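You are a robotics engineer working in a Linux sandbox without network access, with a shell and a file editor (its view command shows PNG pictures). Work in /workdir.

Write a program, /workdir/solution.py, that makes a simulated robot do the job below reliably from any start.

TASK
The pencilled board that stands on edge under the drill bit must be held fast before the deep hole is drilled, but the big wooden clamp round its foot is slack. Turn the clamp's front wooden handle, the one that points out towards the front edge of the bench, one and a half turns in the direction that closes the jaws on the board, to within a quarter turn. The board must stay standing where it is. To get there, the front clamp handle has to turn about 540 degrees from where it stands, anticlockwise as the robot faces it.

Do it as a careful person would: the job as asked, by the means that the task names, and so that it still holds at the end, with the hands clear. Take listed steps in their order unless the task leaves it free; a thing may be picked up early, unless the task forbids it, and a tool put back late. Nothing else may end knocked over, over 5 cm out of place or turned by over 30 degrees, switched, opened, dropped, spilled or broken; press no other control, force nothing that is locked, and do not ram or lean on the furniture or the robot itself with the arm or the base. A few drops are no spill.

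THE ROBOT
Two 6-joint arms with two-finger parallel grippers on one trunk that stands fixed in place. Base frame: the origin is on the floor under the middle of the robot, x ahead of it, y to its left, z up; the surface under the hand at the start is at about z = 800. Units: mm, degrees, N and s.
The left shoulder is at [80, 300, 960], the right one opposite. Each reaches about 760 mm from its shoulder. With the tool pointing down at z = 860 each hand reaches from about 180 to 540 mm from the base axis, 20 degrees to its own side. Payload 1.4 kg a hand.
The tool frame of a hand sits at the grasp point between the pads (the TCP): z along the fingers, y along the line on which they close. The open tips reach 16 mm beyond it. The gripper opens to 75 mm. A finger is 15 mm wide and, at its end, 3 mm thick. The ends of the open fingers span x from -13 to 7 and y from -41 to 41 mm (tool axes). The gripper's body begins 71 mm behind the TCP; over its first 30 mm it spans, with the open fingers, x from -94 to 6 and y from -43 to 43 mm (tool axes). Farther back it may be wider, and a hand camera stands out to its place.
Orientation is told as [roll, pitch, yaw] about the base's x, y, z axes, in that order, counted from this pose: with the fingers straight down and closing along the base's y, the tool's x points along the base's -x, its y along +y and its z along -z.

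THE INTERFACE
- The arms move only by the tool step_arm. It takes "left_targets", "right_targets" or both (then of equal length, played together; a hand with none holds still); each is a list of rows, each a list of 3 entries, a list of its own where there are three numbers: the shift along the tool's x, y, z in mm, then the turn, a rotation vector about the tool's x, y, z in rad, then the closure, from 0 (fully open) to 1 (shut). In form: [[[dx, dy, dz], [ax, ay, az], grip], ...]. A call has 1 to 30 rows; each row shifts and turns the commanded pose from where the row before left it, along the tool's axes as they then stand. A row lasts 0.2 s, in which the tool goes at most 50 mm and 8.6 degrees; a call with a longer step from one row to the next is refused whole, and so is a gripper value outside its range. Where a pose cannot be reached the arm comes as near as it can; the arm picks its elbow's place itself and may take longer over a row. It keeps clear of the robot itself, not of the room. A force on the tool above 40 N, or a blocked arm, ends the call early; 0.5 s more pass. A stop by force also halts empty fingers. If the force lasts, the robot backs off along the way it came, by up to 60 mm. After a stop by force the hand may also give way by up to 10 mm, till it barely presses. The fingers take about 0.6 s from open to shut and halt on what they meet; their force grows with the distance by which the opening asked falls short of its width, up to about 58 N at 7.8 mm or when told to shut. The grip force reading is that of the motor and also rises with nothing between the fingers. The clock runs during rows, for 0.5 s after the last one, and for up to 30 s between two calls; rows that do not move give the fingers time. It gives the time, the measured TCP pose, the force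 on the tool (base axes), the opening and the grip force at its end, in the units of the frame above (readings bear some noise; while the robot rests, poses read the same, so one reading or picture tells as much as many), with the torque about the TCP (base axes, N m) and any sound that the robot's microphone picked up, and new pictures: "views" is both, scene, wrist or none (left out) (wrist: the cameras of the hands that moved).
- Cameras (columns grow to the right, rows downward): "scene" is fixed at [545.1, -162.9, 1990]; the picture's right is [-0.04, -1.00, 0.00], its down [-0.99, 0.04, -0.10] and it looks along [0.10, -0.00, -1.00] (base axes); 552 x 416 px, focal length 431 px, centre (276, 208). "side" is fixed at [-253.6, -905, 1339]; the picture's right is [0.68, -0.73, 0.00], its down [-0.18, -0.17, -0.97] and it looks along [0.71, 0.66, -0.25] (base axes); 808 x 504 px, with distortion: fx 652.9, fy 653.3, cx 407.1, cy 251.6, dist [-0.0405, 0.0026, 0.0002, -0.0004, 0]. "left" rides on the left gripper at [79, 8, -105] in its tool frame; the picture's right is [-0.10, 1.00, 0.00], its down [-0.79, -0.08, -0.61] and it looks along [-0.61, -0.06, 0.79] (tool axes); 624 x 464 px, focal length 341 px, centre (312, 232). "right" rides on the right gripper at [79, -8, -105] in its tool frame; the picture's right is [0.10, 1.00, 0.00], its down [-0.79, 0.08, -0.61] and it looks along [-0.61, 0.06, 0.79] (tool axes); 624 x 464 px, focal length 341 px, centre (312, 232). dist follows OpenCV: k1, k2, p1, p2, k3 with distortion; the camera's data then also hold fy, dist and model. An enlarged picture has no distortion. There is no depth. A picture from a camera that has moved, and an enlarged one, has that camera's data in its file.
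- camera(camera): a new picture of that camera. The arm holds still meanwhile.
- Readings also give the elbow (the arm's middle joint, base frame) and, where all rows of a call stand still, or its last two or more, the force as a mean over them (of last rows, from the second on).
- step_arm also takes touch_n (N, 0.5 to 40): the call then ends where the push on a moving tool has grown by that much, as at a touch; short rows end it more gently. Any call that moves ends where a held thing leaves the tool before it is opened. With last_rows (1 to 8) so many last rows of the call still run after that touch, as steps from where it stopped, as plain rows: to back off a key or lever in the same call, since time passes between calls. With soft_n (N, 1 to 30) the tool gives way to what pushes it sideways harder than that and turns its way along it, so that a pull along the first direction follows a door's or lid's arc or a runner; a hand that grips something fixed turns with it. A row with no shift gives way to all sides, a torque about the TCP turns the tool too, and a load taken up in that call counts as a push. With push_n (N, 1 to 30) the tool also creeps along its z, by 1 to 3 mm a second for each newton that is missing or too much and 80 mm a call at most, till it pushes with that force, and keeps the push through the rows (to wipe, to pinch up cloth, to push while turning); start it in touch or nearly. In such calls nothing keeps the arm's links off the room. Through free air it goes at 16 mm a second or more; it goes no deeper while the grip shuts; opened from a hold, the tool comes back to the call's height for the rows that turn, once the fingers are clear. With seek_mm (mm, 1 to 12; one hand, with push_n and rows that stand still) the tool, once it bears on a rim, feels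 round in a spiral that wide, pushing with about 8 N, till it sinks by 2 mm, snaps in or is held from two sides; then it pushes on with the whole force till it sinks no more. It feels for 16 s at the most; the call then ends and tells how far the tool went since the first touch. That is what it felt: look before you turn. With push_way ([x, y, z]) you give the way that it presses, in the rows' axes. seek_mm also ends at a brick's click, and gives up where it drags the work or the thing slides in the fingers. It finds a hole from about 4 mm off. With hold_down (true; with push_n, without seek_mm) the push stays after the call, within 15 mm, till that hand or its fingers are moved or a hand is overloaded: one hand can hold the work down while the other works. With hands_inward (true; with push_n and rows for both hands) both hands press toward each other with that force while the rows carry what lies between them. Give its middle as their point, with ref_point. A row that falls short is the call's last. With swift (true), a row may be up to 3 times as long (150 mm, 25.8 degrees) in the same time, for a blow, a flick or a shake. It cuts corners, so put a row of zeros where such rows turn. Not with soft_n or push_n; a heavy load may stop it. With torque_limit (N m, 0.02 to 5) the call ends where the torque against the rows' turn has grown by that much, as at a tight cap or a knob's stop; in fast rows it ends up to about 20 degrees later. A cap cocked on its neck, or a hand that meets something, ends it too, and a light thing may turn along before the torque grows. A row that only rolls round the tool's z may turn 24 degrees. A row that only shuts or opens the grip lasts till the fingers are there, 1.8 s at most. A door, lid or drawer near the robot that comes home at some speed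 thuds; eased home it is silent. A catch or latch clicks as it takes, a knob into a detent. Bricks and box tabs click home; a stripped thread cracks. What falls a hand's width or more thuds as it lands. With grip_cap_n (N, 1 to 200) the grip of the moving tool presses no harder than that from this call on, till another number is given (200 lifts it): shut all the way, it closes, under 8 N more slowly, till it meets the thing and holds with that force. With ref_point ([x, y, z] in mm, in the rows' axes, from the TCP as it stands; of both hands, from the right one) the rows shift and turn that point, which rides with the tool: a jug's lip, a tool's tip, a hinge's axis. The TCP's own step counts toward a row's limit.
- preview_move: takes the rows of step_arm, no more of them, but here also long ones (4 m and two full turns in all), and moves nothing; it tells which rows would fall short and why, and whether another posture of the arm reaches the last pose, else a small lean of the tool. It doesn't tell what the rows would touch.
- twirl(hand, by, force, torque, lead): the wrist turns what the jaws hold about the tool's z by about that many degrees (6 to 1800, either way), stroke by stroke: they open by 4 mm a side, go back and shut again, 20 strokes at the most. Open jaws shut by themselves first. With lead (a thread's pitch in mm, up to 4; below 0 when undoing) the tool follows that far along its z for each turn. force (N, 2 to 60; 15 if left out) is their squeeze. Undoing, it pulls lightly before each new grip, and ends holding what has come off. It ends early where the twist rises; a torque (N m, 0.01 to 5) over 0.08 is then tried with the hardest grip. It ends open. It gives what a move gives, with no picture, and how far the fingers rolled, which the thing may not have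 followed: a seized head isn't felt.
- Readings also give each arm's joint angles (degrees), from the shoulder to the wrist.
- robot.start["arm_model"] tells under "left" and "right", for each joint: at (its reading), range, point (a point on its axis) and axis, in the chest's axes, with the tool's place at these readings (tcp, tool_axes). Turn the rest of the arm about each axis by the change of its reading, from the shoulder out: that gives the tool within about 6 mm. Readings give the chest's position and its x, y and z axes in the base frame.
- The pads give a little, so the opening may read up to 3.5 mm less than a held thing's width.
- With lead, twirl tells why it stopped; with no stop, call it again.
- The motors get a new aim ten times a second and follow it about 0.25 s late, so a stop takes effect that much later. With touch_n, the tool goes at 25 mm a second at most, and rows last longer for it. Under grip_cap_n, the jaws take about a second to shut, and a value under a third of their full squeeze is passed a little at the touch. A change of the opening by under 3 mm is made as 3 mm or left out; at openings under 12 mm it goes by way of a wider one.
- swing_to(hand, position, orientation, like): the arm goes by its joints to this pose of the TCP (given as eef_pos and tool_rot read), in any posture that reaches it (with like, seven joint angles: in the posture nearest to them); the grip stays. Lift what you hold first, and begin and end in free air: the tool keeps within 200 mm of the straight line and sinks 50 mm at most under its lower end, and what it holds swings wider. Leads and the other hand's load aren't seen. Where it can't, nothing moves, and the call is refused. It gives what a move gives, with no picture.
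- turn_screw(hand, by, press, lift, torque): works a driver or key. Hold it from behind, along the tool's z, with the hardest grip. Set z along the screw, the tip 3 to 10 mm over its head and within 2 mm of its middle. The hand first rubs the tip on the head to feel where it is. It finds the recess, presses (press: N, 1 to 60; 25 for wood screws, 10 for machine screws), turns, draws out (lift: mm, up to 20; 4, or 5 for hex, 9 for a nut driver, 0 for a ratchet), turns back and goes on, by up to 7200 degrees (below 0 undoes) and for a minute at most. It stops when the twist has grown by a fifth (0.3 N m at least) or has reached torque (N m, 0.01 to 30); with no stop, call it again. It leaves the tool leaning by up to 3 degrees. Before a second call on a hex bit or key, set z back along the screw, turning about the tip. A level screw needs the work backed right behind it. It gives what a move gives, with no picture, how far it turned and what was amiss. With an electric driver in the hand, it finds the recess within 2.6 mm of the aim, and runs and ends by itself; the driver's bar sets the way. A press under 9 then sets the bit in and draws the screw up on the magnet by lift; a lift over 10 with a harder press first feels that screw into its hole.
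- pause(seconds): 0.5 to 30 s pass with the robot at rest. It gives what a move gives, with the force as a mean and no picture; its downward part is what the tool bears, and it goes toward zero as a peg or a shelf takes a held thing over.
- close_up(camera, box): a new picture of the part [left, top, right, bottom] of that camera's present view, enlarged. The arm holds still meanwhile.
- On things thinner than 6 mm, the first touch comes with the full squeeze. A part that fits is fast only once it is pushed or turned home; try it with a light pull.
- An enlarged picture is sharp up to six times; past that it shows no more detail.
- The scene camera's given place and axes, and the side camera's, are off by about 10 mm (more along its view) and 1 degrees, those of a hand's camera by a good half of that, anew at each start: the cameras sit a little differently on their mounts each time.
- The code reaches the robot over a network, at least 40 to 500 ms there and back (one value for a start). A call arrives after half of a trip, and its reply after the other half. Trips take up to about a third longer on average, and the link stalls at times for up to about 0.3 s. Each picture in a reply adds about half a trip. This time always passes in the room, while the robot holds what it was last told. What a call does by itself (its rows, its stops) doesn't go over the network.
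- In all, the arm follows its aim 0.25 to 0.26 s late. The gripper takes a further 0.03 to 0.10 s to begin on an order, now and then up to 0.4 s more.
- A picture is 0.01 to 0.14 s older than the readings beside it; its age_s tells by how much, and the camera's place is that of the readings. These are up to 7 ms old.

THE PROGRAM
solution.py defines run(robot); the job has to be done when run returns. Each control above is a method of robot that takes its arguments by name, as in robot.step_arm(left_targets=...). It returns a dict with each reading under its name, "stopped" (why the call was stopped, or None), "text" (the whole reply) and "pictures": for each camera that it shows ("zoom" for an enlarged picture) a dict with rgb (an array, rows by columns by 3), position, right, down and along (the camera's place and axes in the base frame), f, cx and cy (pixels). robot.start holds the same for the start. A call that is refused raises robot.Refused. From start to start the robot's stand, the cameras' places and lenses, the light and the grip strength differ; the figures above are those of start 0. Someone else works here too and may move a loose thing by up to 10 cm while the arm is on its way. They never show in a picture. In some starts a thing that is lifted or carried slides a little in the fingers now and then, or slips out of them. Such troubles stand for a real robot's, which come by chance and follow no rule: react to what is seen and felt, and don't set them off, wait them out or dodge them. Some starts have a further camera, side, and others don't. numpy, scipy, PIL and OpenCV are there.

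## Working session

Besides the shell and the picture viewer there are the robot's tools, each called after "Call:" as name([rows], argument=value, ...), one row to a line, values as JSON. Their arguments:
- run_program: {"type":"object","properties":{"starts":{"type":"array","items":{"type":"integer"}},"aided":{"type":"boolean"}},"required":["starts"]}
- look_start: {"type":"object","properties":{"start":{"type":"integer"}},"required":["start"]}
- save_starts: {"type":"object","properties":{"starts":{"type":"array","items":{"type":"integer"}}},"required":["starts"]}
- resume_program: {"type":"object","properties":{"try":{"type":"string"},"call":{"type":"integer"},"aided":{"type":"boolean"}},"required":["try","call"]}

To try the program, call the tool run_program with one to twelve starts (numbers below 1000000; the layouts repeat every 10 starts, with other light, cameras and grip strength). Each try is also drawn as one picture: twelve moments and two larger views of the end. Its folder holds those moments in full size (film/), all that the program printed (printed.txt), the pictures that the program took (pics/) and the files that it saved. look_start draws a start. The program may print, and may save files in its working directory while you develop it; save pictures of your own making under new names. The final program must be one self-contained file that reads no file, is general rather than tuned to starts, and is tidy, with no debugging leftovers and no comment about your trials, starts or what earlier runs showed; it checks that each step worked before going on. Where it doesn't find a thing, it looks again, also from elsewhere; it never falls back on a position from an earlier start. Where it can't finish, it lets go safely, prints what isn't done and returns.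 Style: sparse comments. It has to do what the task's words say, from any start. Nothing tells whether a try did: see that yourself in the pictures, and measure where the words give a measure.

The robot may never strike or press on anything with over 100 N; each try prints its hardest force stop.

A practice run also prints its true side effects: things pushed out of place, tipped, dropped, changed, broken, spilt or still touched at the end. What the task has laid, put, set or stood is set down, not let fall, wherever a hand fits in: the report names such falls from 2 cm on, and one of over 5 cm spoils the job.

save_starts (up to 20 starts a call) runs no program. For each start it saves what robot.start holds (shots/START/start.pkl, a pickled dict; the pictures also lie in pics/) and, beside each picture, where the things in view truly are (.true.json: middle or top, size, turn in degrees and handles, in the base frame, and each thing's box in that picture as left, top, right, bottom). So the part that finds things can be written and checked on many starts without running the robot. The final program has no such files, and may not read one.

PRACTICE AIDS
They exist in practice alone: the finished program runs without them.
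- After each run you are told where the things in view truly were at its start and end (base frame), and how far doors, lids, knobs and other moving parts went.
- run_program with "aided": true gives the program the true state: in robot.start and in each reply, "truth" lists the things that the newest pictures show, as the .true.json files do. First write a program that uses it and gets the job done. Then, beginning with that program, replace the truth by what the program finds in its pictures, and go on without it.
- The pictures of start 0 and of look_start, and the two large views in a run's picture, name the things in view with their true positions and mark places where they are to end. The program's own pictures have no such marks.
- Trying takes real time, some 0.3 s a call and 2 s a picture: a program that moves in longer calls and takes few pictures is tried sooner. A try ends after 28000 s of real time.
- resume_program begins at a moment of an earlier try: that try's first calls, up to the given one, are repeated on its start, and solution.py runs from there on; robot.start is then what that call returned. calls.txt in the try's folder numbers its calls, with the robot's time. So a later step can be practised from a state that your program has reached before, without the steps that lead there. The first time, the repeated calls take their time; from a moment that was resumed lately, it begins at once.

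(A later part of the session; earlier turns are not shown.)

View /workdir/pics/s0.png

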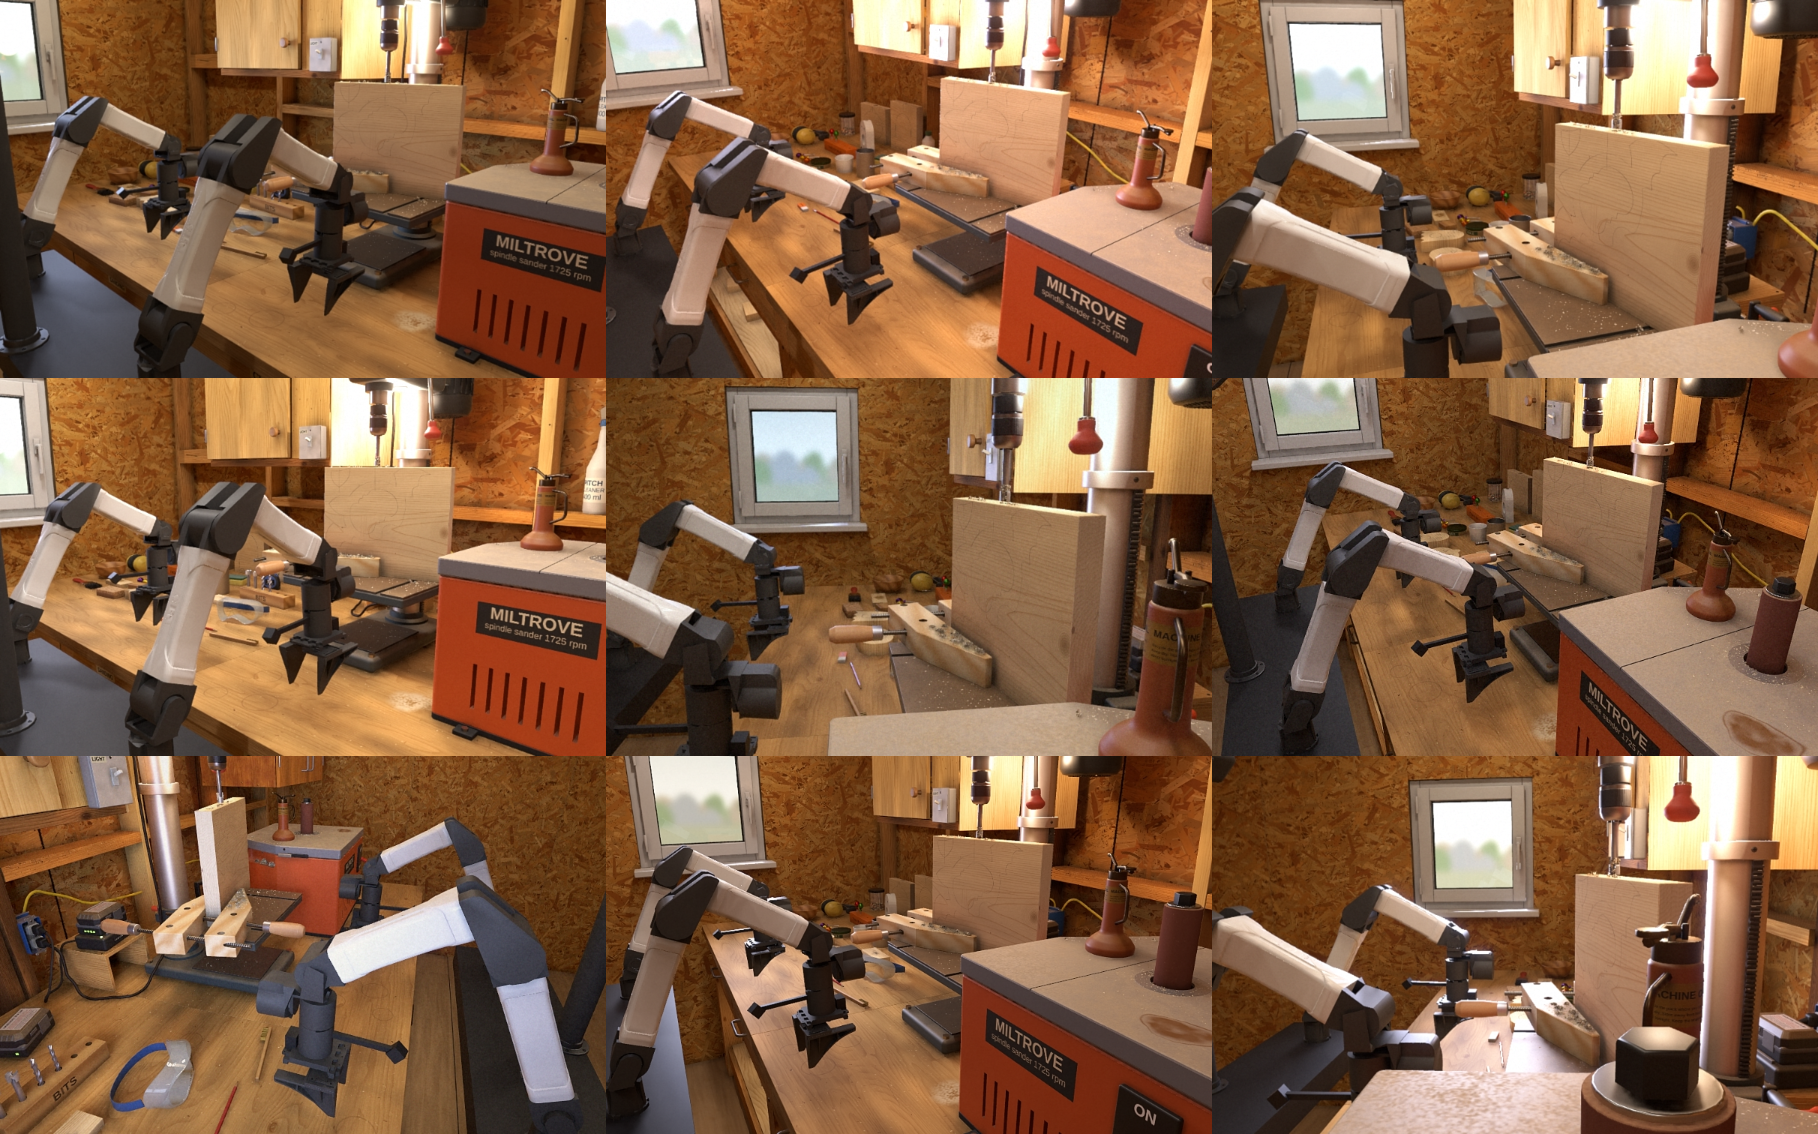

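```bash
mkdir -p /workdir/dev; cd /workdir; cat > dev/kin.py <<'E'
import pickle,numpy as np
from scipy.spatial.transform import Rotation as Rot
from scipy.optimize import least_squares
S=pickle.load(open('/workdir/shots/0/start.pkl','rb'))
R0=np.diag([-1.,1,-1])
def fk(side,q,S=S,pts=False):
    m=S['arm_model'][side]
    R=np.eye(3);t=np.zeros(3);P=[]
    for a,p,ax,qq in zip(m['at'],m['point'],m['axis'],q):
        ax=np.array(ax);p=np.array(p)
        P.append(R@p+t+[0,0,960])
        if np.linalg.norm(ax)<.5: continue
        r=Rot.from_rotvec(ax/np.linalg.norm(ax)*np.radians(qq-a)).as_matrix()
        t=t+R@(p-r@p);R=R@r
    pos=R@np.array(m['tcp'])+t+[0,0,960];RR=R@np.array(m['tool_axes']).T
    return (pos,RR,P) if pts else (pos,RR)
def ik(side,pos,R,q0=None):
    m=S['arm_model'][side]
    rg=np.array(m['range'])[[0,1,3,4,5,6]]
    q0=np.array(m['at'] if q0 is None else q0)[[0,1,3,4,5,6]]
    def f(x):
        p,r=fk(side,np.insert(x,2,0))
        return np.r_[p-pos,200*Rot.from_matrix(r@R.T).as_rotvec()]
    r=least_squares(f,np.clip(q0,rg[:,0]+.1,rg[:,1]-.1),bounds=(rg[:,0],rg[:,1]))
    return np.insert(r.x,2,0),np.linalg.norm(r.fun)
def fwd(roll,pitch=0,yaw=0):
    return Rot.from_euler('z',yaw,degrees=True).as_matrix()@Rot.from_euler('y',-90+pitch,degrees=True).as_matrix()@R0@Rot.from_euler('z',roll,degrees=True).as_matrix()
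if __name__=='__main__':
    np.set_printoptions(precision=1,suppress=True,linewidth=150)
    for side in ('left','right'):
      for P in ([592,2,1040],[642,-48,1040],[542,2,1040],[430,2,1040]):
        print(side,P)
        q=None
        for roll in (-120,-90,-45,0,45,90,120):
            q,e=ik(side,np.array(P,float),fwd(roll),q)
            print('   ',roll,q,round(e,1),fk(side,q,pts=True)[2][3])
E
python3 dev/kin.py
```

```text
left [592, 2, 1040]
    -120 [ 35.3  36.6   0.  105.7 -53.5 125.4 118. ] 5.7 [ 204.8  197.4 1171.9]
    -90 [ 34.8  32.7   0.  105.3 -48.  124.8  90. ] 0.0 [ 193.7  207.2 1182. ]
    -45 [ 36.1  30.7   0.  100.5 -41.1 126.1  45. ] 0.0 [ 185.   208.8 1187. ]
    0 [ 39.2  33.3   0.   93.1 -36.3 129.2   0. ] 0.0 [ 187.8  195.9 1180.7]
    45 [ 42.   38.5   0.   87.5 -36.  132.  -45. ] 0.0 [ 197.1  176.6 1166.5]
    90 [ 43.1  43.2   0.   87.  -40.2 133.1 -90. ] 0.0 [ 206.7  162.8 1152.3]
    120 [  42.7   44.2    0.    89.5  -42.3  132.7 -118. ] 5.1 [ 210.2  161.6 1149.1]
left [642, -48, 1040]
    -120 [ 36.6  49.6   0.   81.8 -42.5 126.7 118. ] 5.6 [ 237.3  168.1 1131.2]
    -90 [ 36.2  46.2   0.   81.6 -37.8 126.2  90. ] 0.0 [ 230.   175.7 1142.7]
    -45 [ 37.3  45.3   0.   75.6 -30.9 127.3  45. ] 0.0 [ 225.2  174.1 1145.6]
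    0 [ 39.9  49.4   0.   65.3 -24.7 129.9   0. ] 0.0 [ 229.1  158.5 1131.8]
    45 [ 42.4  56.1   0.   56.  -22.  132.4 -45. ] 0.0 [ 236.6  138.9 1107.4]
    90 [ 43.3  60.6   0.   54.5 -25.1 133.3 -90. ] 0.0 [ 241.9  128.4 1089.4]
    120 [  42.9   60.6    0.    58.3  -27.6  133.  -118. ] 5.1 [ 243.1  129.6 1089.4]
left [542, 2, 1040]
    -120 [ 39.4  30.1   0.  117.3 -58.7 129.4 118. ] 5.4 [ 177.8  203.3 1188.4]
    -90 [ 38.8  25.7   0.  116.8 -52.5 128.8  90. ] 0.0 [ 164.8  215.7 1197.9]
    -45 [ 40.2  23.2   0.  112.  -45.2 130.2  45. ] 0.0 [ 154.8  219.9 1202.6]
    0 [ 43.3  25.8   0.  104.7 -40.5 133.3   0. ] 0.0 [ 158.1  207.4 1197.6]
    45 [ 46.2  31.3   0.   99.4 -40.7 136.2 -45. ] 0.0 [ 168.9  186.5 1185.5]
    90 [ 47.3  36.4   0.   99.  -45.4 137.3 -90. ] 0.0 [ 179.9  170.1 1172.4]
    120 [  46.9   37.7    0.   101.4  -47.6  136.9 -118. ] 4.8 [ 184.   167.7 1169. ]
left [430, 2, 1040]
    -120 [ 51.8  17.6   0.  137.9 -67.1 141.9 118. ] 4.3 [ 121.8  221.4 1211.6]
    -90 [ 51.3  11.7   0.  137.2 -58.8 141.3  90. ] 0.0 [ 105.9  242.8 1218.5]
    -45 [ 52.6   8.5   0.  131.8 -50.3 142.6  45. ] 0.0 [  95.8  253.2 1221.1]
    0 [ 55.6  11.7   0.  124.3 -46.  145.6   0. ] 0.0 [ 101.5  239.3 1218.5]
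    45 [ 58.2  18.3   0.  119.1 -47.3 148.2 -45. ] 0.0 [ 114.2  212.5 1210.6]
    90 [ 59.2  24.5   0.  118.8 -53.2 149.2 -90. ] 0.0 [ 126.2  188.9 1200.3]
    120 [  58.8   26.2    0.   121.2  -55.6  148.9 -118. ] 3.6 [ 130.6  183.2 1196.9]
right [592, 2, 1040]
    -120 [  43.    44.8    0.    88.4  -41.8  133.  -118. ] 5.1 [ 210.6 -159.5 1147.4]
    -90 [ 43.4  43.8   0.   86.  -39.7 133.4 -90. ] 0.0 [ 207.2 -160.7 1150.6]
    -45 [ 42.3  39.1   0.   86.5 -35.6 132.3 -45. ] 0.0 [ 197.8 -174.4 1164.9]
    0 [ 39.5  33.8   0.   92.2 -36.  129.5   0. ] 0.0 [ 188.6 -193.8 1179.4]
    45 [ 36.5  31.2   0.   99.7 -40.9 126.5  45. ] 0.0 [ 185.8 -206.8 1185.9]
    90 [ 35.2  33.2   0.  104.6 -47.8 125.2  90. ] 0.0 [ 194.4 -205.1 1180.9]
    120 [ 35.8  37.    0.  105.  -53.2 125.8 118. ] 5.7 [ 205.2 -195.3 1170.7]
right [642, -48, 1040]
    -120 [  35.    46.3    0.    85.7  -40.8  125.  -118. ] 5.7 [ 232.7 -179.1 1142.4]
    -90 [ 35.5  45.2   0.   83.4 -38.6 125.5 -90. ] 0.0 [ 228.9 -179.7 1145.9]
    -45 [ 34.3  40.9   0.   83.4 -34.3 124.3 -45. ] 0.0 [ 219.3 -191.5 1159.6]
    0 [ 31.2  36.2   0.   88.2 -34.4 121.2   0. ] 0.0 [ 210.6 -208.7 1172.9]
    45 [ 28.   34.2   0.   94.7 -38.9 118.   45. ] 0.0 [ 208.7 -220.9 1178.3]
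    90 [ 26.6  36.3   0.   99.2 -45.5 116.6  90. ] 0.0 [ 217.7 -221.  1172.7]
    120 [ 27.2  39.8   0.   99.7 -50.4 117.2 118. ] 6.2 [ 228.1 -213.7 1162.9]
right [542, 2, 1040]
    -120 [  47.2   38.2    0.   100.4  -47.1  137.2 -118. ] 4.7 [ 184.4 -165.6 1167.5]
    -90 [ 47.6  37.    0.   98.1 -45.  137.6 -90. ] 0.0 [ 180.5 -167.9 1170.9]
    -45 [ 46.5  31.9   0.   98.5 -40.4 136.5 -45. ] 0.0 [ 169.6 -184.2 1184.2]
    0 [ 43.7  26.4   0.  103.9 -40.3 133.7   0. ] 0.0 [ 159.1 -205.1 1196.6]
    45 [ 40.6  23.7   0.  111.2 -45.  130.6  45. ] 0.0 [ 155.8 -217.7 1201.7]
    90 [ 39.3  26.2   0.  116.1 -52.3 129.3  90. ] 0.0 [ 165.6 -213.6 1196.9]
    120 [ 39.8  30.6   0.  116.6 -58.4 129.9 118. ] 5.4 [ 178.4 -201.2 1187.3]
right [430, 2, 1040]
    -120 [  59.2   26.7    0.   120.2  -55.2  149.2 -118. ] 3.6 [ 131.1 -180.9 1195.8]
    -90 [ 59.5  25.1   0.  117.8 -52.9 149.5 -90. ] 0.0 [ 126.8 -186.4 1199.2]
    -45 [ 58.6  18.9   0.  118.2 -47.1 148.6 -45. ] 0.0 [ 115.1 -209.8 1209.7]
    0 [ 56.   12.4   0.  123.5 -45.8 146.    0. ] 0.0 [ 102.8 -236.5 1217.9]
    45 [ 53.1   9.1   0.  131.  -50.1 143.1  45. ] 0.0 [  97.2 -250.5 1220.6]
    90 [ 51.7  12.3   0.  136.4 -58.7 141.7  90. ] 0.0 [ 107.1 -240.2 1218. ]
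    120 [ 52.3  18.2   0.  137.  -66.8 142.3 118. ] 4.3 [ 122.6 -219.  1210.8]
```

```bash
cd /workdir; cat > dev/lib.py <<'E'
import numpy as np, cv2, pickle
from scipy.spatial.transform import Rotation as Rot
np.set_printoptions(precision=2,suppress=True,linewidth=170)
R0=np.diag([-1.,1,-1])
def fwd(roll=0,pitch=0,yaw=0):
    return Rot.from_euler('z',yaw,degrees=True).as_matrix()@Rot.from_euler('y',-90+pitch,degrees=True).as_matrix()@R0@Rot.from_euler('z',roll,degrees=True).as_matrix()
def pose(r,h):
    return np.array(r[h+'_eef_pos'],float),Rot.from_euler('xyz',r[h+'_tool_rot'],degrees=True).as_matrix()@R0
def rows_to(p,R,p1,R1,grip,mm=30,deg=7):
    w=Rot.from_matrix(R.T@R1).as_rotvec()
    n=int(max(1,np.ceil(np.linalg.norm(p1-p)/mm),np.ceil(np.degrees(np.linalg.norm(w))/deg)))
    rows=[]
    for i in range(n):
        Ri=R@Rot.from_rotvec(w*i/n).as_matrix()
        rows.append([(Ri.T@(p1-p)/n).tolist(),(w/n).tolist(),grip])
    return rows
LOG=[]
class Arm:
    def __init__(s,robot,h):
        s.robot=robot;s.h=h;s.r=robot.start;s.p,s.R=pose(s.r,h);s.grip=0.
    def step(s,rows,**kw):
        s.r=s.robot.step_arm(**{s.h+'_targets':rows},**kw)
        for d,w,g in rows:
            s.p=s.p+s.R@d;s.R=s.R@Rot.from_rotvec(w).as_matrix();s.grip=g
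        s.show()
        return s.r
    def show(s,tag=''):
        p,R=pose(s.r,s.h);r=s.r;h=s.h
        print(tag,h,'t',r['t'],'pos',p,'err',p-s.p,'rerr',np.degrees(Rot.from_matrix(R@s.R.T).as_rotvec()),'F',r[h+'_contact_force'],'T',r[h+'_torque'],'w',r[h+'_gripper_width'],'ff',r[h+'_finger_force'],'q',r[h+'_joint angles'],r['stopped'])
    def go(s,p,R,**kw):
        rows=rows_to(s.p,s.R,np.array(p,float),R,s.grip,kw.pop('mm',30),kw.pop('deg',7))
        for i in range(0,len(rows),30): s.step(rows[i:i+30],**kw)
        return s.r
def keep(name,r):
    LOG.append((name,r))
    pickle.dump(LOG,open('log.pkl','wb'))
    return r
def proj(c,P):
    d=np.array(P,float)-c['position'];z=d@c['along']
    return np.stack([c['cx']+c['f']*(d@c['right'])/z,c['cy']+c['f']*(d@c['down'])/z],-1)
E
cat > dev/e1.py <<'E'
def run(robot):
    T=[t for t in robot.start['truth'] if t['name']=='front clamp handle'][0]
    H=np.array(T['handles'][0])
    c=robot.start['pictures']['scene'];u=proj(c,H+[30,0,0])
    keep('zoom',robot.close_up(camera='scene',box=[u[0]-60,u[1]-45,u[0]+60,u[1]+45]))
    R=Arm(robot,'right');L=Arm(robot,'left')
    R.go(R.p+[0,0,130],R.R)
    R.go(H+[-150,0,0],fwd())
    keep('r150',robot.camera(camera='right'))
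    L.go(L.p+[0,0,150],L.R)
    L.go(H+[0,130,70],fwd(0,60,-70))
    keep('l',robot.camera(camera='left'))
    R.go(H+[-70,0,0],fwd())
    keep('r70',robot.camera(camera='right'))
    keep('scene',robot.camera(camera='scene'))
    print(LOG[-1][1]['text'])
    print(LOG[-1][1].get('truth'))
E
cat dev/lib.py dev/e1.py > solution.py
```

```text
(no output)
```

Call:
run_program(starts=[0], aided=true)

```text
start 0: the program ran to its end; ended at 13 s after 10 calls; force stops 0; side effects: none; picture: runs/002_start0/film.png
truly, at the start (base frame, mm): front clamp handle middle [637.0, 2.0, 1040.0], turned to 540.0 degrees (shut -288.0, open 3600.0); bat pattern board middle [835.0, -187.0, 1153.0], turned -77.0 degrees; pencil middle [600.0, 350.0, 804.0], turned -82.0 degrees; clamp drawer middle [498.0, -266.0, 658.0], slid to 0.0 (shut 0.0, open 360.0); eraser middle [565.0, 470.0, 806.0], turned -95.0 degrees; small brass brush middle [599.0, 168.0, 806.0], turned -78.0 degrees; sanding drawer middle [498.0, 387.0, 658.0], slid to 0.0 (shut 0.0, open 360.0); safety goggles middle [770.0, 320.0, 837.0], turned -70.0 degrees; wooden pumpkin middle [672.0, 560.0, 819.0], turned -80.0 degrees; wood shavings middle [749.0, -93.0, 1064.0], turned -86.0 degrees; wood shavings middle [769.0, -119.0, 1064.0], turned -72.0 degrees
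truly, at the end (base frame, mm): front clamp handle middle [637.0, 2.0, 1040.0], turned to 540.0 degrees (shut -288.0, open 3600.0); bat pattern board middle [835.0, -187.0, 1153.0], turned -77.0 degrees; handscrew jaw middle [737.0, -12.0, 1036.0], slid to 7.5 (shut -4.0, open 50.0); wood shavings middle [740.0, -42.0, 1064.0], turned -86.0 degrees; wood shavings middle [749.0, -67.0, 1065.0], turned -71.0 degrees; wood shavings middle [749.0, -93.0, 1064.0], turned -86.0 degrees; wood shavings middle [772.0, -90.0, 1065.0], turned -69.0 degrees; wood shavings middle [769.0, -119.0, 1064.0], turned -72.0 degrees; small brass brush middle [599.0, 168.0, 806.0], turned -78.0 degrees; wood shavings middle [782.0, -143.0, 1065.0], turned -72.0 degrees; pencil middle [600.0, 350.0, 804.0], turned -82.0 degrees; wood shavings middle [793.0, -170.0, 1065.0], turned -86.0 degrees; wooden handscrew clamp middle [836.0, -16.0, 1036.0], turned -90.0 degrees; eraser middle [565.0, 470.0, 806.0], turned -95.0 degrees; drill table top [800.0, -161.0, 1010.0], turned -90.0 degrees; safety goggles middle [770.0, 320.0, 837.0], turned -70.0 degrees
truly, parts that move: front clamp handle turns from -288 (shut) to 3600 (open) degrees: 540 at the start, 540 to 540 on the way, 540 at the end; clamp drawer slides from 0 (shut) to 360 (open) mm: 0 at the start, 0 to 0 on the way, 0 at the end; sanding drawer slides from 0 (shut) to 360 (open) mm: 0 at the start, 0 to 0 on the way, 0 at the end; handscrew jaw slides from -4 (shut) to 50 (open) mm: 7.5 at the start, 7.5 to 7.5 on the way, 7.5 at the end
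3.7] rerr [ 0.17 -0.25  0.  ] F [-5.0, -5.4, -0.9] T [-0.01, -0.06, -0.08] w 74.9 ff 0.1 q [45.7, 22.8, 0.0, 108.6, -41.9, 135.7, -0.1] None
taken
[{'name': 'front clamp handle', 'centre': [637.0, 2.0, 1040.0], 'handles': [[592.0, 2.0, 1040.0]], 'moves': 'turns', 'axis': [1.0, 0.0, 0.0], 'pivot': [652.0, 2.0, 1040.0], 'now': 540.0, 'shut_open': [-288.0, 3600.0]}, {'name': 'bat pattern board', 'centre': [835.0, -187.0, 1153.0], 'size': [344.0, 40.0, 286.0], 'yaw': -77.0, 'tilt': 0, 'foot_top_z': [1010.0, 1296.0]}, {'name': 'handscrew jaw', 'centre': [737.0, -12.0, 1036.0], 'moves': 'slides', 'axis': [-1.0, 0.0, 0.0], 'now': 7.5, 'shut_open': [-4.0, 50.0]}, {'name': 'wood shavings', 'centre': [740.0, -42.0, 1064.0], 'size': [15.0, 13.0, 4.0], 'yaw': -86.0, 'tilt': 0, 'foot_top_z': [1062.0, 1066.0]}, {'name': 'wood shavings', 'centre': [749.0, -67.0, 1065.0], 'size': [19.0, 17.0, 6.0], 'yaw': -71.0, 'tilt': 0, 'foot_top_z': [1062.0, 1067.0]}, {'name': 'wood shavings', 'centre': [749.0, -93.0, 1064.0], 'size': [19.0, 17.0, 4.0], 'yaw': -86.0, 'tilt': 0, 'foot_top_z': [1062.0, 1066.0]}, {'name': 'wood shavings', 'centre': [772.0, -90.0, 1065.0], 'size': [21.0, 15.0, 6.0], 'yaw': -69.0, 'tilt': 0, 'foot_top_z': [1062.0, 1067.0]}, {'name': 'wood shavings', 'centre': [769.0, -119.0, 1064.0], 'size': [21.0, 23.0, 5.0], 'yaw': -72.0, 'tilt': 0, 'foot_top_z': [1062.0, 1067.0]}, {'name': 'small brass brush', 'centre': [599.0, 168.0, 806.0], 'size': [170.0, 13.0, 22.0], 'yaw': -78.0, 'tilt': 90, 'foot_top_z': [800.0, 813.0]}, {'name': 'wood shavings', 'centre': [782.0, -143.0, 1065.0], 'size': [21.0, 19.0, 6.0], 'yaw': -72.0, 'tilt': 0, 'foot_top_z': [1062.0, 1068.0]}, {'name': 'pencil', 'centre': [600.0, 350.0, 804.0], 'size': [172.0, 8.0, 8.0], 'yaw': -82.0, 'tilt': 0, 'foot_top_z':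 [800.0, 808.0]}, {'name': 'wood shavings', 'centre': [793.0, -170.0, 1065.0], 'size': [21.0, 12.0, 6.0], 'yaw': -86.0, 'tilt': 0, 'foot_top_z': [1062.0, 1067.0]}, {'name': 'wooden handscrew clamp', 'centre': [836.0, -16.0, 1036.0], 'size': [339.0, 105.0, 52.0], 'yaw': -90.0, 'tilt': 0, 'foot_top_z': [1010.0, 1062.0]}, {'name': 'eraser', 'centre': [565.0, 470.0, 806.0], 'size': [62.0, 22.0, 12.0], 'yaw': -95.0, 'tilt': 0, 'foot_top_z': [800.0, 812.0]}, {'name': 'drill table', 'top': [800.0, -161.0, 1010.0], 'size': [360.0, 250.0], 'yaw': -90.0}, {'name': 'safety goggles', 'centre': [770.0, 320.0, 837.0], 'size': [164.0, 159.0, 76.0], 'yaw': -70.0, 'tilt': 1, 'foot_top_z': [799.0, 876.0]}]
```

```bash
cd /workdir; ls -R runs/002_start0; head -c 2500 runs/002_start0/printed.txt; cat runs/002_start0/calls.txt | cut -c1-200
```

```text
runs/002_start0:
calls.txt
film
film.png
log.pkl
pics
printed.txt
solution.py

runs/002_start0/film:
00_0s.png
01_0s.png
02_6s.png
03_6s.png
04_6s.png
05_12s.png
06_12s.png
07_13s.png
08_13s.png
09_13s.png
10_13s.png
11_13s.png

runs/002_start0/pics:
000_left.json
000_left.png
000_right.json
000_right.png
000_scene.json
000_scene.png
000_side.json
000_side.png
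001_zoom.json
001_zoom.png
005_right.json
005_right.png
008_left.json
008_left.png
011_right.json
011_right.png
012_scene.json
012_scene.png
 right t 2.3 pos [ 401.2 -296.8 1010.8] err [ 2.4  0.5 -3.6] rerr [ 0.01 -1.1   0.1 ] F [-7.5, 0.2, -5.8] T [-0.01, -0.17, -0.02] w 74.9 ff 0.1 q [0.4, 25.0, 0.0, 66.7, 86.7, 89.6, -0.1] None
 right t 6.0 pos [ 442.2    2.5 1044. ] err [0.2 0.5 4. ] rerr [ 0.3 -0.   0.2] F [0.3, -1.4, 3.6] T [-0.12, 0.06, -0.04] w 74.9 ff 0.1 q [54.4, 13.2, 0.0, 121.3, -44.5, 144.2, 0.3] None
 left t 8.4 pos [ 396.2  300.4 1010.9] err [ -1.3  -0.4 -24.7] rerr [ 0.  -0.2 -0.1] F [-5.6, 1.0, -3.3] T [0.02, -0.03, -0.05] w 74.9 ff 0.0 q [-0.2, 25.0, 0.0, 66.8, 87.8, 89.7, -0.2] None
 left t 9.7 pos [ 412.3  286.6 1017.2] err [-179.7  154.6  -92.8] rerr [15.96 23.07 62.75] F [-6.1, 0.1, -2.8] T [0.02, 0.01, 0.0] w 74.9 ff 0.2 q [1.8, 26.7, 0.0, 62.5, 87.6, 88.2, -3.8] None
 right t 11.7 pos [ 519.7    0.4 1043.7] err [-2.3 -1.6  3.7] rerr [ 0.17 -0.25  0.  ] F [-5.0, -5.4, -0.9] T [-0.01, -0.06, -0.08] w 74.9 ff 0.1 q [45.7, 22.8, 0.0, 108.6, -41.9, 135.7, -0.1] None
taken
[{'name': 'front clamp handle', 'centre': [637.0, 2.0, 1040.0], 'handles': [[592.0, 2.0, 1040.0]], 'moves': 'turns', 'axis': [1.0, 0.0, 0.0], 'pivot': [652.0, 2.0, 1040.0], 'now': 540.0, 'shut_open': [-288.0, 3600.0]}, {'name': 'bat pattern board', 'centre': [835.0, -187.0, 1153.0], 'size': [344.0, 40.0, 286.0], 'yaw': -77.0, 'tilt': 0, 'foot_top_z': [1010.0, 1296.0]}, {'name': 'handscrew jaw', 'centre': [737.0, -12.0, 1036.0], 'moves': 'slides', 'axis': [-1.0, 0.0, 0.0], 'now': 7.5, 'shut_open': [-4.0, 50.0]}, {'name': 'wood shavings', 'centre': [740.0, -42.0, 1064.0], 'size': [15.0, 13.0, 4.0], 'yaw': -86.0, 'tilt': 0, 'foot_top_z': [1062.0, 1066.0]}, {'name': 'wood shavings', 'centre':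 [749.0, -67.0, 1065.0], 'size': [19.0, 17.0, 6.0], 'yaw': -71.0, 'tilt': 0, 'foot_top_z': [1062.0, 1067.0]}, {'name': 'wood shavings', 'centre': [749.0, -93.0, 1064.0], 'size': [19.0, 17.0, 4.0], 'yaw': -86.0, 'tilt': 0, 'foot_top_z': [1062.0, 1066.0]}, {'name': 'wood shavings', 'centre': [772.0, -90.0, 1065.0], 'size': [21.0, 15.0, 6.0], 'yaw': -69.0, 'tilt': 0, 'foot_top_z': [1062.0, 1067.0]}, {'name': 'wood shavings', 'centre': [769.0, -119.0, 1064.0], 'size': [21.0, 23.0, 5.0], 'yaw': -72.0, 'tilt': 0, 'foot_top_z': [1062.0, 1067.0]}, {'name': 'small brass brush', 'centre': [599.0, 168.0, 806.0], 'size': [170.0, 13.0, 22.0], 'yaw': -78.0, 'tilt': 90, 'foot_top_z': [800.0, 813.0]}, {'name': 'wood shavings', 'centre': [782.0, -143.0, 1065.0], 'size': [21.0, 19.0, 6.0], 'yaw': -72.0, 'tilt': 0, 'foot_top_z': [1062.0, 1068.1 0.2 s close_up
2 2.3 s step_arm
3 6.0 s step_arm
4 6.3 s camera
5 8.4 s step_arm
6 9.7 s step_arm
7 10.1 s camera
8 11.7 s step_arm
9 12.2 s camera
10 12.8 s camera
```

View /workdir/runs/002_start0/film.png

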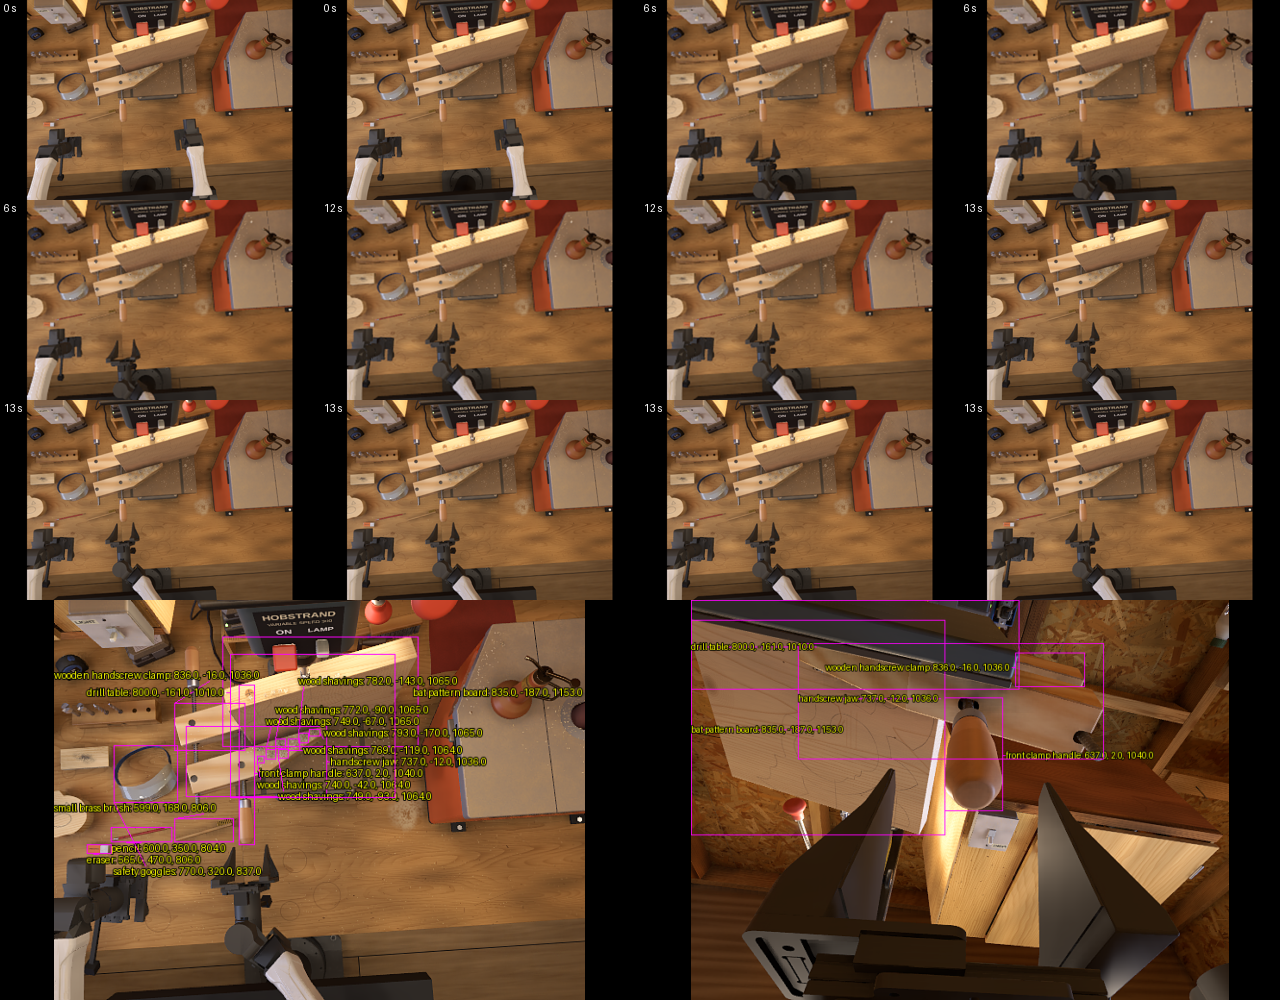

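View /workdir/runs/002_start0/pics/001_zoom.png

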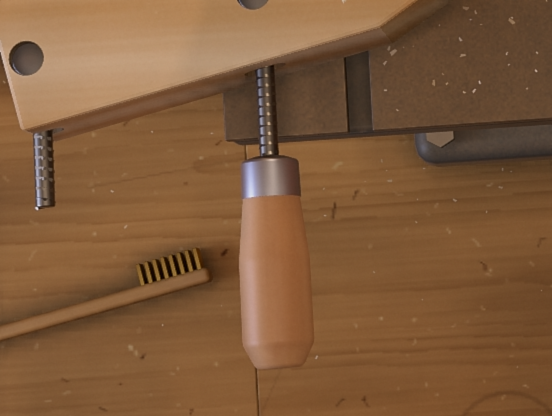

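View /workdir/runs/002_start0/pics/011_right.png

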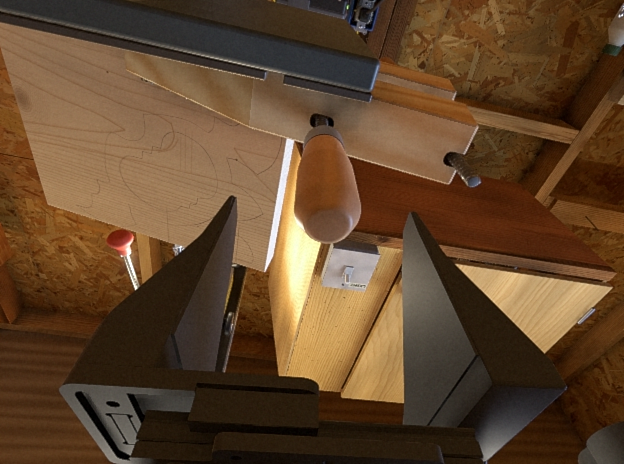

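View /workdir/runs/002_start0/pics/005_right.png

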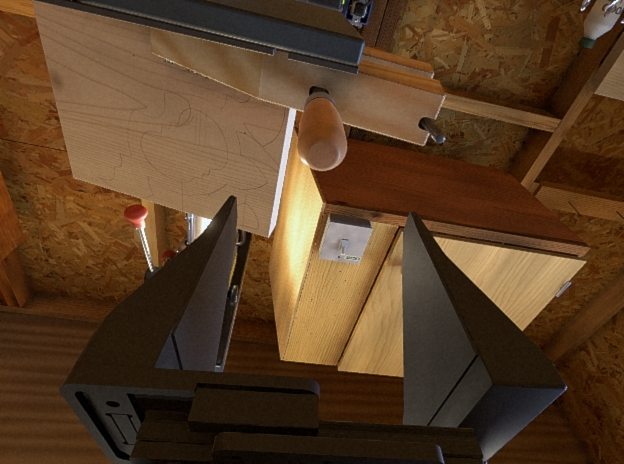

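```bash
cd /workdir; cat > dev/e2.py <<'E'
def now(r):
    return [(t['name'][:5],t['now']) for t in r.get('truth',[]) if t['name'] in('front clamp handle','handscrew jaw')]
def run(robot):
    T=[t for t in robot.start['truth'] if t['name']=='front clamp handle'][0]
    H=np.array(T['handles'][0])
    c=robot.start['pictures']['scene'];u=proj(c,H+[80,0,0])
    box=[u[0]-60,u[1]-45,u[0]+60,u[1]+45]
    R=Arm(robot,'right')
    R.go(R.p+[0,0,80],R.R)
    R.go(H+[-150,0,-3],fwd())
    R.go(H+[-70,0,-3],fwd(90))
    keep('r',robot.camera(camera='right'))
    R.go(H+[-5,0,-3],fwd(90),mm=10)
    keep('r',robot.camera(camera='right'))
    for k in range(3):
        keep('z',robot.close_up(camera='scene',box=box))
        R.step([[[0,0,0],[0,0,0],1.]]*3);print(now(R.r))
        keep('z',robot.close_up(camera='right',box=[230,130,410,330]))
        for j in range(4):
            R.step([[[0,0,0],[0,0,-np.radians(7.5)],1.]]*6);print(now(R.r))
        keep('z',robot.close_up(camera='right',box=[230,130,410,330]))
        R.step([[[0,0,0],[0,0,0],0.]]*3);print(now(R.r))
        keep('r',robot.camera(camera='right'))
        if k<2: R.step([[[0,0,0],[0,0,np.radians(15)],0.]]*12);print(now(R.r))
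    keep('z',robot.close_up(camera='scene',box=box))
    R.step([[[0,0,-20],[0,0,0],0.]]*5)
E
cat dev/lib.py dev/e2.py > solution.py
```

```text
(no output)
```

Call:
run_program(starts=[0], aided=true)

```text
start 0: the program ran to its end; ended at 65 s after 40 calls; force stops 0; side effects: none; picture: runs/003_start0/film.png
truly, at the start (base frame, mm): front clamp handle middle [637.0, 2.0, 1040.0], turned to 540.0 degrees (shut -288.0, open 3600.0); bat pattern board middle [835.0, -187.0, 1153.0], turned -77.0 degrees; pencil middle [600.0, 350.0, 804.0], turned -82.0 degrees; clamp drawer middle [498.0, -266.0, 658.0], slid to 0.0 (shut 0.0, open 360.0); eraser middle [565.0, 470.0, 806.0], turned -95.0 degrees; small brass brush middle [599.0, 168.0, 806.0], turned -78.0 degrees; sanding drawer middle [498.0, 387.0, 658.0], slid to 0.0 (shut 0.0, open 360.0); safety goggles middle [770.0, 320.0, 837.0], turned -70.0 degrees; wooden pumpkin middle [672.0, 560.0, 819.0], turned -80.0 degrees; wood shavings middle [749.0, -93.0, 1064.0], turned -86.0 degrees; wood shavings middle [769.0, -119.0, 1064.0], turned -72.0 degrees
truly, at the end (base frame, mm): front clamp handle middle [636.0, 4.0, 1040.0], turned to 3.7 degrees (shut -288.0, open 3600.0); bat pattern board middle [835.0, -187.0, 1153.0], turned -77.0 degrees; pencil middle [600.0, 350.0, 804.0], turned -82.0 degrees; handscrew jaw middle [742.0, -10.0, 1036.0], slid to 0.1 (shut -4.0, open 50.0); wood shavings middle [746.0, -40.0, 1064.0], turned -85.0 degrees; eraser middle [565.0, 470.0, 806.0], turned -95.0 degrees; small brass brush middle [599.0, 168.0, 806.0], turned -78.0 degrees; sanding drawer middle [498.0, 387.0, 658.0], slid to 0.0 (shut 0.0, open 360.0); wood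 shavings middle [756.0, -65.0, 1065.0], turned -71.0 degrees; wood shavings middle [768.0, -39.0, 1065.0], turned -84.0 degrees; wood shavings middle [756.0, -91.0, 1064.0], turned -86.0 degrees; wood shavings middle [778.0, -88.0, 1065.0], turned -69.0 degrees; wood shavings middle [776.0, -116.0, 1064.0], turned -71.0 degrees; wood shavings middle [788.0, -141.0, 1065.0], turned -72.0 degrees; wooden handscrew clamp middle [834.0, -13.0, 1036.0], turned -90.0 degrees; wood shavings middle [799.0, -167.0, 1065.0], turned -85.0 degrees
truly, parts that move: front clamp handle turns from -288 (shut) to 3600 (open) degrees: 540 at the start, 3.7 to 540 on the way, 3.7 at the end; clamp drawer slides from 0 (shut) to 360 (open) mm: 0 at the start, 0 to 0 on the way, 0 at the end; sanding drawer slides from 0 (shut) to 360 (open) mm: 0 at the start, 0 to 0 on the way, 0 at the end; handscrew jaw slides from -4 (shut) to 50 (open) mm: 7.5 at the start, 0.1 to 7.5 on the way, 0.1 at the end
 3.8)]
 right t 39.1 pos [ 586.1   -0.  1048.2] err [-0.9 -2.  11.2] rerr [ 1.61 -1.1  -0.05] F [-3.5, -2.7, 0.8] T [0.12, -0.4, -0.09] w 29.7 ff 58.5 q [42.6, 37.4, 0.0, 88.4, -37.3, 132.7, -44.4] None
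[('front', 226.8), ('hands', 3.1)]
 right t 41.2 pos [ 585.3   -2.8 1048.6] err [-1.7 -4.8 11.6] rerr [ 2.08 -1.62 -1.33] F [-4.0, -3.3, 0.6] T [-0.01, -0.57, -0.05] w 29.7 ff 57.5 q [43.8, 42.6, 0.0, 87.4, -42.2, 135.2, -89.4] None
[('front', 182.5), ('hands', 2.5)]
 right t 43.4 pos [ 586.3    0.8 1046.7] err [-0.7 -1.2  9.7] rerr [ 1.1  -1.   -0.11] F [-0.1, -0.7, 1.3] T [0.09, -0.07, -0.05] w 74.9 ff 0.0 q [43.8, 42.6, 0.0, 87.5, -41.5, 133.9, -89.9] None
[('front', 182.5), ('hands', 2.5)]
 right t 47.3 pos [ 586.7    3.3 1044.9] err [-0.3  1.3  7.9] rerr [ 0.2 -0.3  0.1] F [-4.0, -2.1, 2.5] T [-0.03, 0.0, 0.0] w 74.9 ff 0.0 q [35.7, 32.1, 0.0, 105.4, -48.0, 125.5, 90.0] None
[('front', 183.8), ('hands', 2.6)]
 right t 49.8 pos [ 586.9    3.5 1057.4] err [-0.1  1.5 20.4] rerr [ 2.01 -2.59  0.35] F [-0.4, 0.1, 1.4] T [-0.01, -0.19, 0.02] w 29.7 ff 57.7 q [35.6, 32.1, 0.0, 105.2, -50.6, 125.3, 90.1] None
[('front', 184.1), ('hands', 2.6)]
 right t 52.4 pos [ 587.8    4.8 1053.7] err [ 0.8  2.8 16.7] rerr [ 3.25 -2.75  0.54] F [-1.5, -0.4, 0.3] T [0.09, 0.15, -0.19] w 29.7 ff 57.6 q [36.9, 30.4, 0.0, 101.0, -44.9, 126.4, 46.2] None
[('front', 140.5), ('hands', 2.0)]
 right t 54.8 pos [ 587.1    3.3 1049.6] err [ 0.1  1.3 12.6] rerr [ 2.29 -1.62  0.6 ] F [-0.3, 1.2, 0.9] T [0.21, -0.09, -0.48] w 29.7 ff 58.2 q [39.8, 32.4, 0.0, 93.9, -38.4, 129.2, 0.9] None
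[('front', 94.5), ('hands', 1.3)]
 right t 56.8 pos [ 585.9    0.7 1047.5] err [-1.1 -1.3 10.5] rerr [ 1.91 -1.23  0.01] F [-3.7, -3.3, 0.4] T [0.05, -0.49, -0.27] w 29.7 ff 58.0 q [42.7, 37.5, 0.0, 88.5, -37.7, 132.7, -44.2] None
[('front', 49.1), ('hands', 0.7)]
 right t 58.9 pos [ 585.4   -1.9 1048.9] err [-1.6 -3.9 11.9] rerr [ 2.19 -1.52 -1.13] F [-2.2, -0.8, 0.0] T [-0.03, -0.59, -0.04] w 29.7 ff 58.1 q [43.8, 42.5, 0.0, 87.4, -42.1, 134.9, -89.3] None
[('front', 4.3), ('hands', 0.1)]
 right t 61.4 pos [ 586.2    0.2 1045.4] err [-0.8 -1.8  8.4] rerr [ 1.   -0.7  -0.41] F [-2.5, -2.1, 1.2] T [0.05, -0.04, -0.09] w 74.9 ff 0.1 q [43.8, 42.6, 0.0, 87.4, -41.0, 134.2, -89.7] None
[('front', 4.3), ('hands', 0.1)]
 right t 64.4 pos [ 489.6    4.  1030.6] err [ 2.6  2.  -6.4] rerr [-0.6  0.8  0.2] F [5.6, 6.0, -3.0] T [-0.02, 0.07, 0.07] w 74.9 ff 0.2 q [52.9, 31.8, 0.0, 108.5, -49.0, 142.7, -89.5] None
```

```bash
cd /workdir; head -n 24 runs/003_start0/printed.txt; ls runs/003_start0/pics | grep png
```

```text
 right t 1.4 pos [ 397.9 -297.2  959. ] err [-0.9  0.1 -5.4] rerr [-0.01  0.9   0.  ] F [-5.0, 0.3, -4.5] T [-0.01, -0.07, -0.02] w 74.9 ff 0.1 q [0.3, 24.9, 0.0, 79.0, 76.5, 89.6, -0.1] None
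 right t 5.0 pos [ 442.2    1.8 1039.7] err [ 0.2 -0.2  2.7] rerr [0.3  0.04 0.2 ] F [-2.0, -6.3, 1.7] T [-0.03, 0.05, 0.05] w 74.9 ff 0.1 q [54.3, 13.5, 0.0, 122.0, -45.4, 144.1, 0.4] None
 right t 8.5 pos [ 519.9    0.4 1036.9] err [-2.1 -1.6 -0.1] rerr [-0.6  0.4 -0.2] F [-3.4, -2.6, 1.7] T [-0.08, 0.03, -0.04] w 74.9 ff 0.2 q [41.2, 23.2, 0.0, 121.0, -53.7, 131.4, 89.7] None
 right t 11.4 pos [ 585.1    0.8 1040.8] err [-1.9 -1.2  3.8] rerr [-0.1 -0.5 -0.2] F [-4.5, -3.7, -0.4] T [0.0, -0.08, -0.03] w 74.9 ff 0.0 q [35.7, 32.2, 0.0, 106.5, -49.3, 125.9, 89.6] None
 right t 14.3 pos [ 586.1    3.2 1057.5] err [-0.9  1.2 20.5] rerr [ 2.11 -2.89  0.35] F [-2.2, -1.2, 0.7] T [-0.03, -0.01, 0.04] w 30.0 ff 57.3 q [35.7, 32.1, 0.0, 105.6, -51.3, 125.3, 90.1] None
[('front', 540.0), ('hands', 7.5)]
 right t 17.1 pos [ 586.9    4.4 1054.5] err [-0.1  2.4 17.5] rerr [ 3.25 -2.75  0.44] F [-2.3, -1.2, 1.3] T [0.05, 0.57, -0.11] w 30.0 ff 57.6 q [37.0, 30.1, 0.0, 101.2, -44.8, 126.6, 46.2] None
[('front', 496.2), ('hands', 6.9)]
 right t 19.1 pos [ 586.8    3.1 1050.7] err [-0.2  1.1 13.7] rerr [ 2.01 -1.8   0.6 ] F [-6.1, -6.0, 0.3] T [0.16, -0.09, 0.08] w 30.0 ff 57.3 q [39.9, 32.3, 0.0, 94.0, -38.7, 129.3, 0.5] None
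[('front', 450.0), ('hands', 6.3)]
 right t 21.2 pos [ 586.     0.2 1048.4] err [-1.  -1.8 11.4] rerr [ 1.41 -1.31 -0.26] F [-6.8, -4.7, 0.7] T [0.05, -0.13, 0.05] w 30.0 ff 57.8 q [42.7, 37.5, 0.0, 88.4, -37.7, 132.9, -44.8] None
[('front', 404.6), ('hands', 5.6)]
 right t 23.3 pos [ 584.9   -2.3 1048.7] err [-2.1 -4.3 11.7] rerr [ 2.08 -1.63 -1.43] F [-2.9, -1.6, 1.5] T [0.01, -0.51, 0.0] w 30.0 ff 57.8 q [43.9, 42.7, 0.0, 87.3, -42.3, 135.3, -89.5] None
[('front', 360.6), ('hands', 5.0)]
 right t 25.9 pos [ 585.5   -0.1 1045.8] err [-1.5 -2.1  8.8] rerr [ 1.09 -1.11 -0.71] F [-1.2, -2.4, 1.0] T [0.13, -0.06, -0.04] w 74.6 ff 0.0 q [43.9, 42.8, 0.0, 87.3, -41.7, 134.6, -90.0] None
[('front', 360.4), ('hands', 5.0)]
 right t 29.8 pos [ 587.     2.1 1047. ] err [-0.   0.1 10. ] rerr [ 0.4 -0.6 -0.2] F [0.9, 2.0, 0.9] T [-0.08, 0.0, -0.04] w 74.6 ff 0.1 q [35.7, 32.0, 0.0, 105.5, -48.2, 125.8, 90.0] None
[('front', 361.7), ('hands', 5.0)]
 right t 32.2 pos [ 586.6    2.6 1057.4] err [-0.4  0.6 20.4] rerr [ 2.3  -2.8  -0.06] F [-0.7, 0.2, 1.3] T [0.0, 0.34, -0.01] w 29.7 ff 57.8 q [35.7, 32.1, 0.0, 105.4, -51.1, 125.7, 90.3] None
[('front', 362.1), ('hands', 5.0)]
 right t 34.9 pos [ 587.5    3.9 1054.1] err [ 0.5  1.9 17.1] rerr [ 3.14 -2.82  0.41] F [-4.8, -2.2, 0.6] T [0.12, 0.05, -0.08] w 29.7 ff 58.1 q [36.9, 30.3, 0.0, 101.2, -45.0, 126.5, 46.0] None
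[('front', 318.0), ('hands', 4.4)]
 right t 37.0 pos [ 586.5    3.6 1049.9] err [-0.5  1.6 12.9] rerr [ 2.09 -1.55  0.9 ] F [-7.1, -7.5, 0.4] T [0.11, 0.11, 0.15] w 29.7 ff 58.0 q [39.8, 32.2, 0.0, 94.1, -38.3, 128.9, 0.8] None
[('front', 272.2), ('hands', 3.8)]
000_left.png
000_right.png
000_scene.png
000_side.png
005_right.png
008_right.png
009_zoom.png
011_zoom.png
018_zoom.png
020_right.png
023_zoom.png
025_zoom.png
032_zoom.png
034_right.png
037_zoom.png
039_zoom.png
046_zoom.png
048_right.png
049_zoom.png
```

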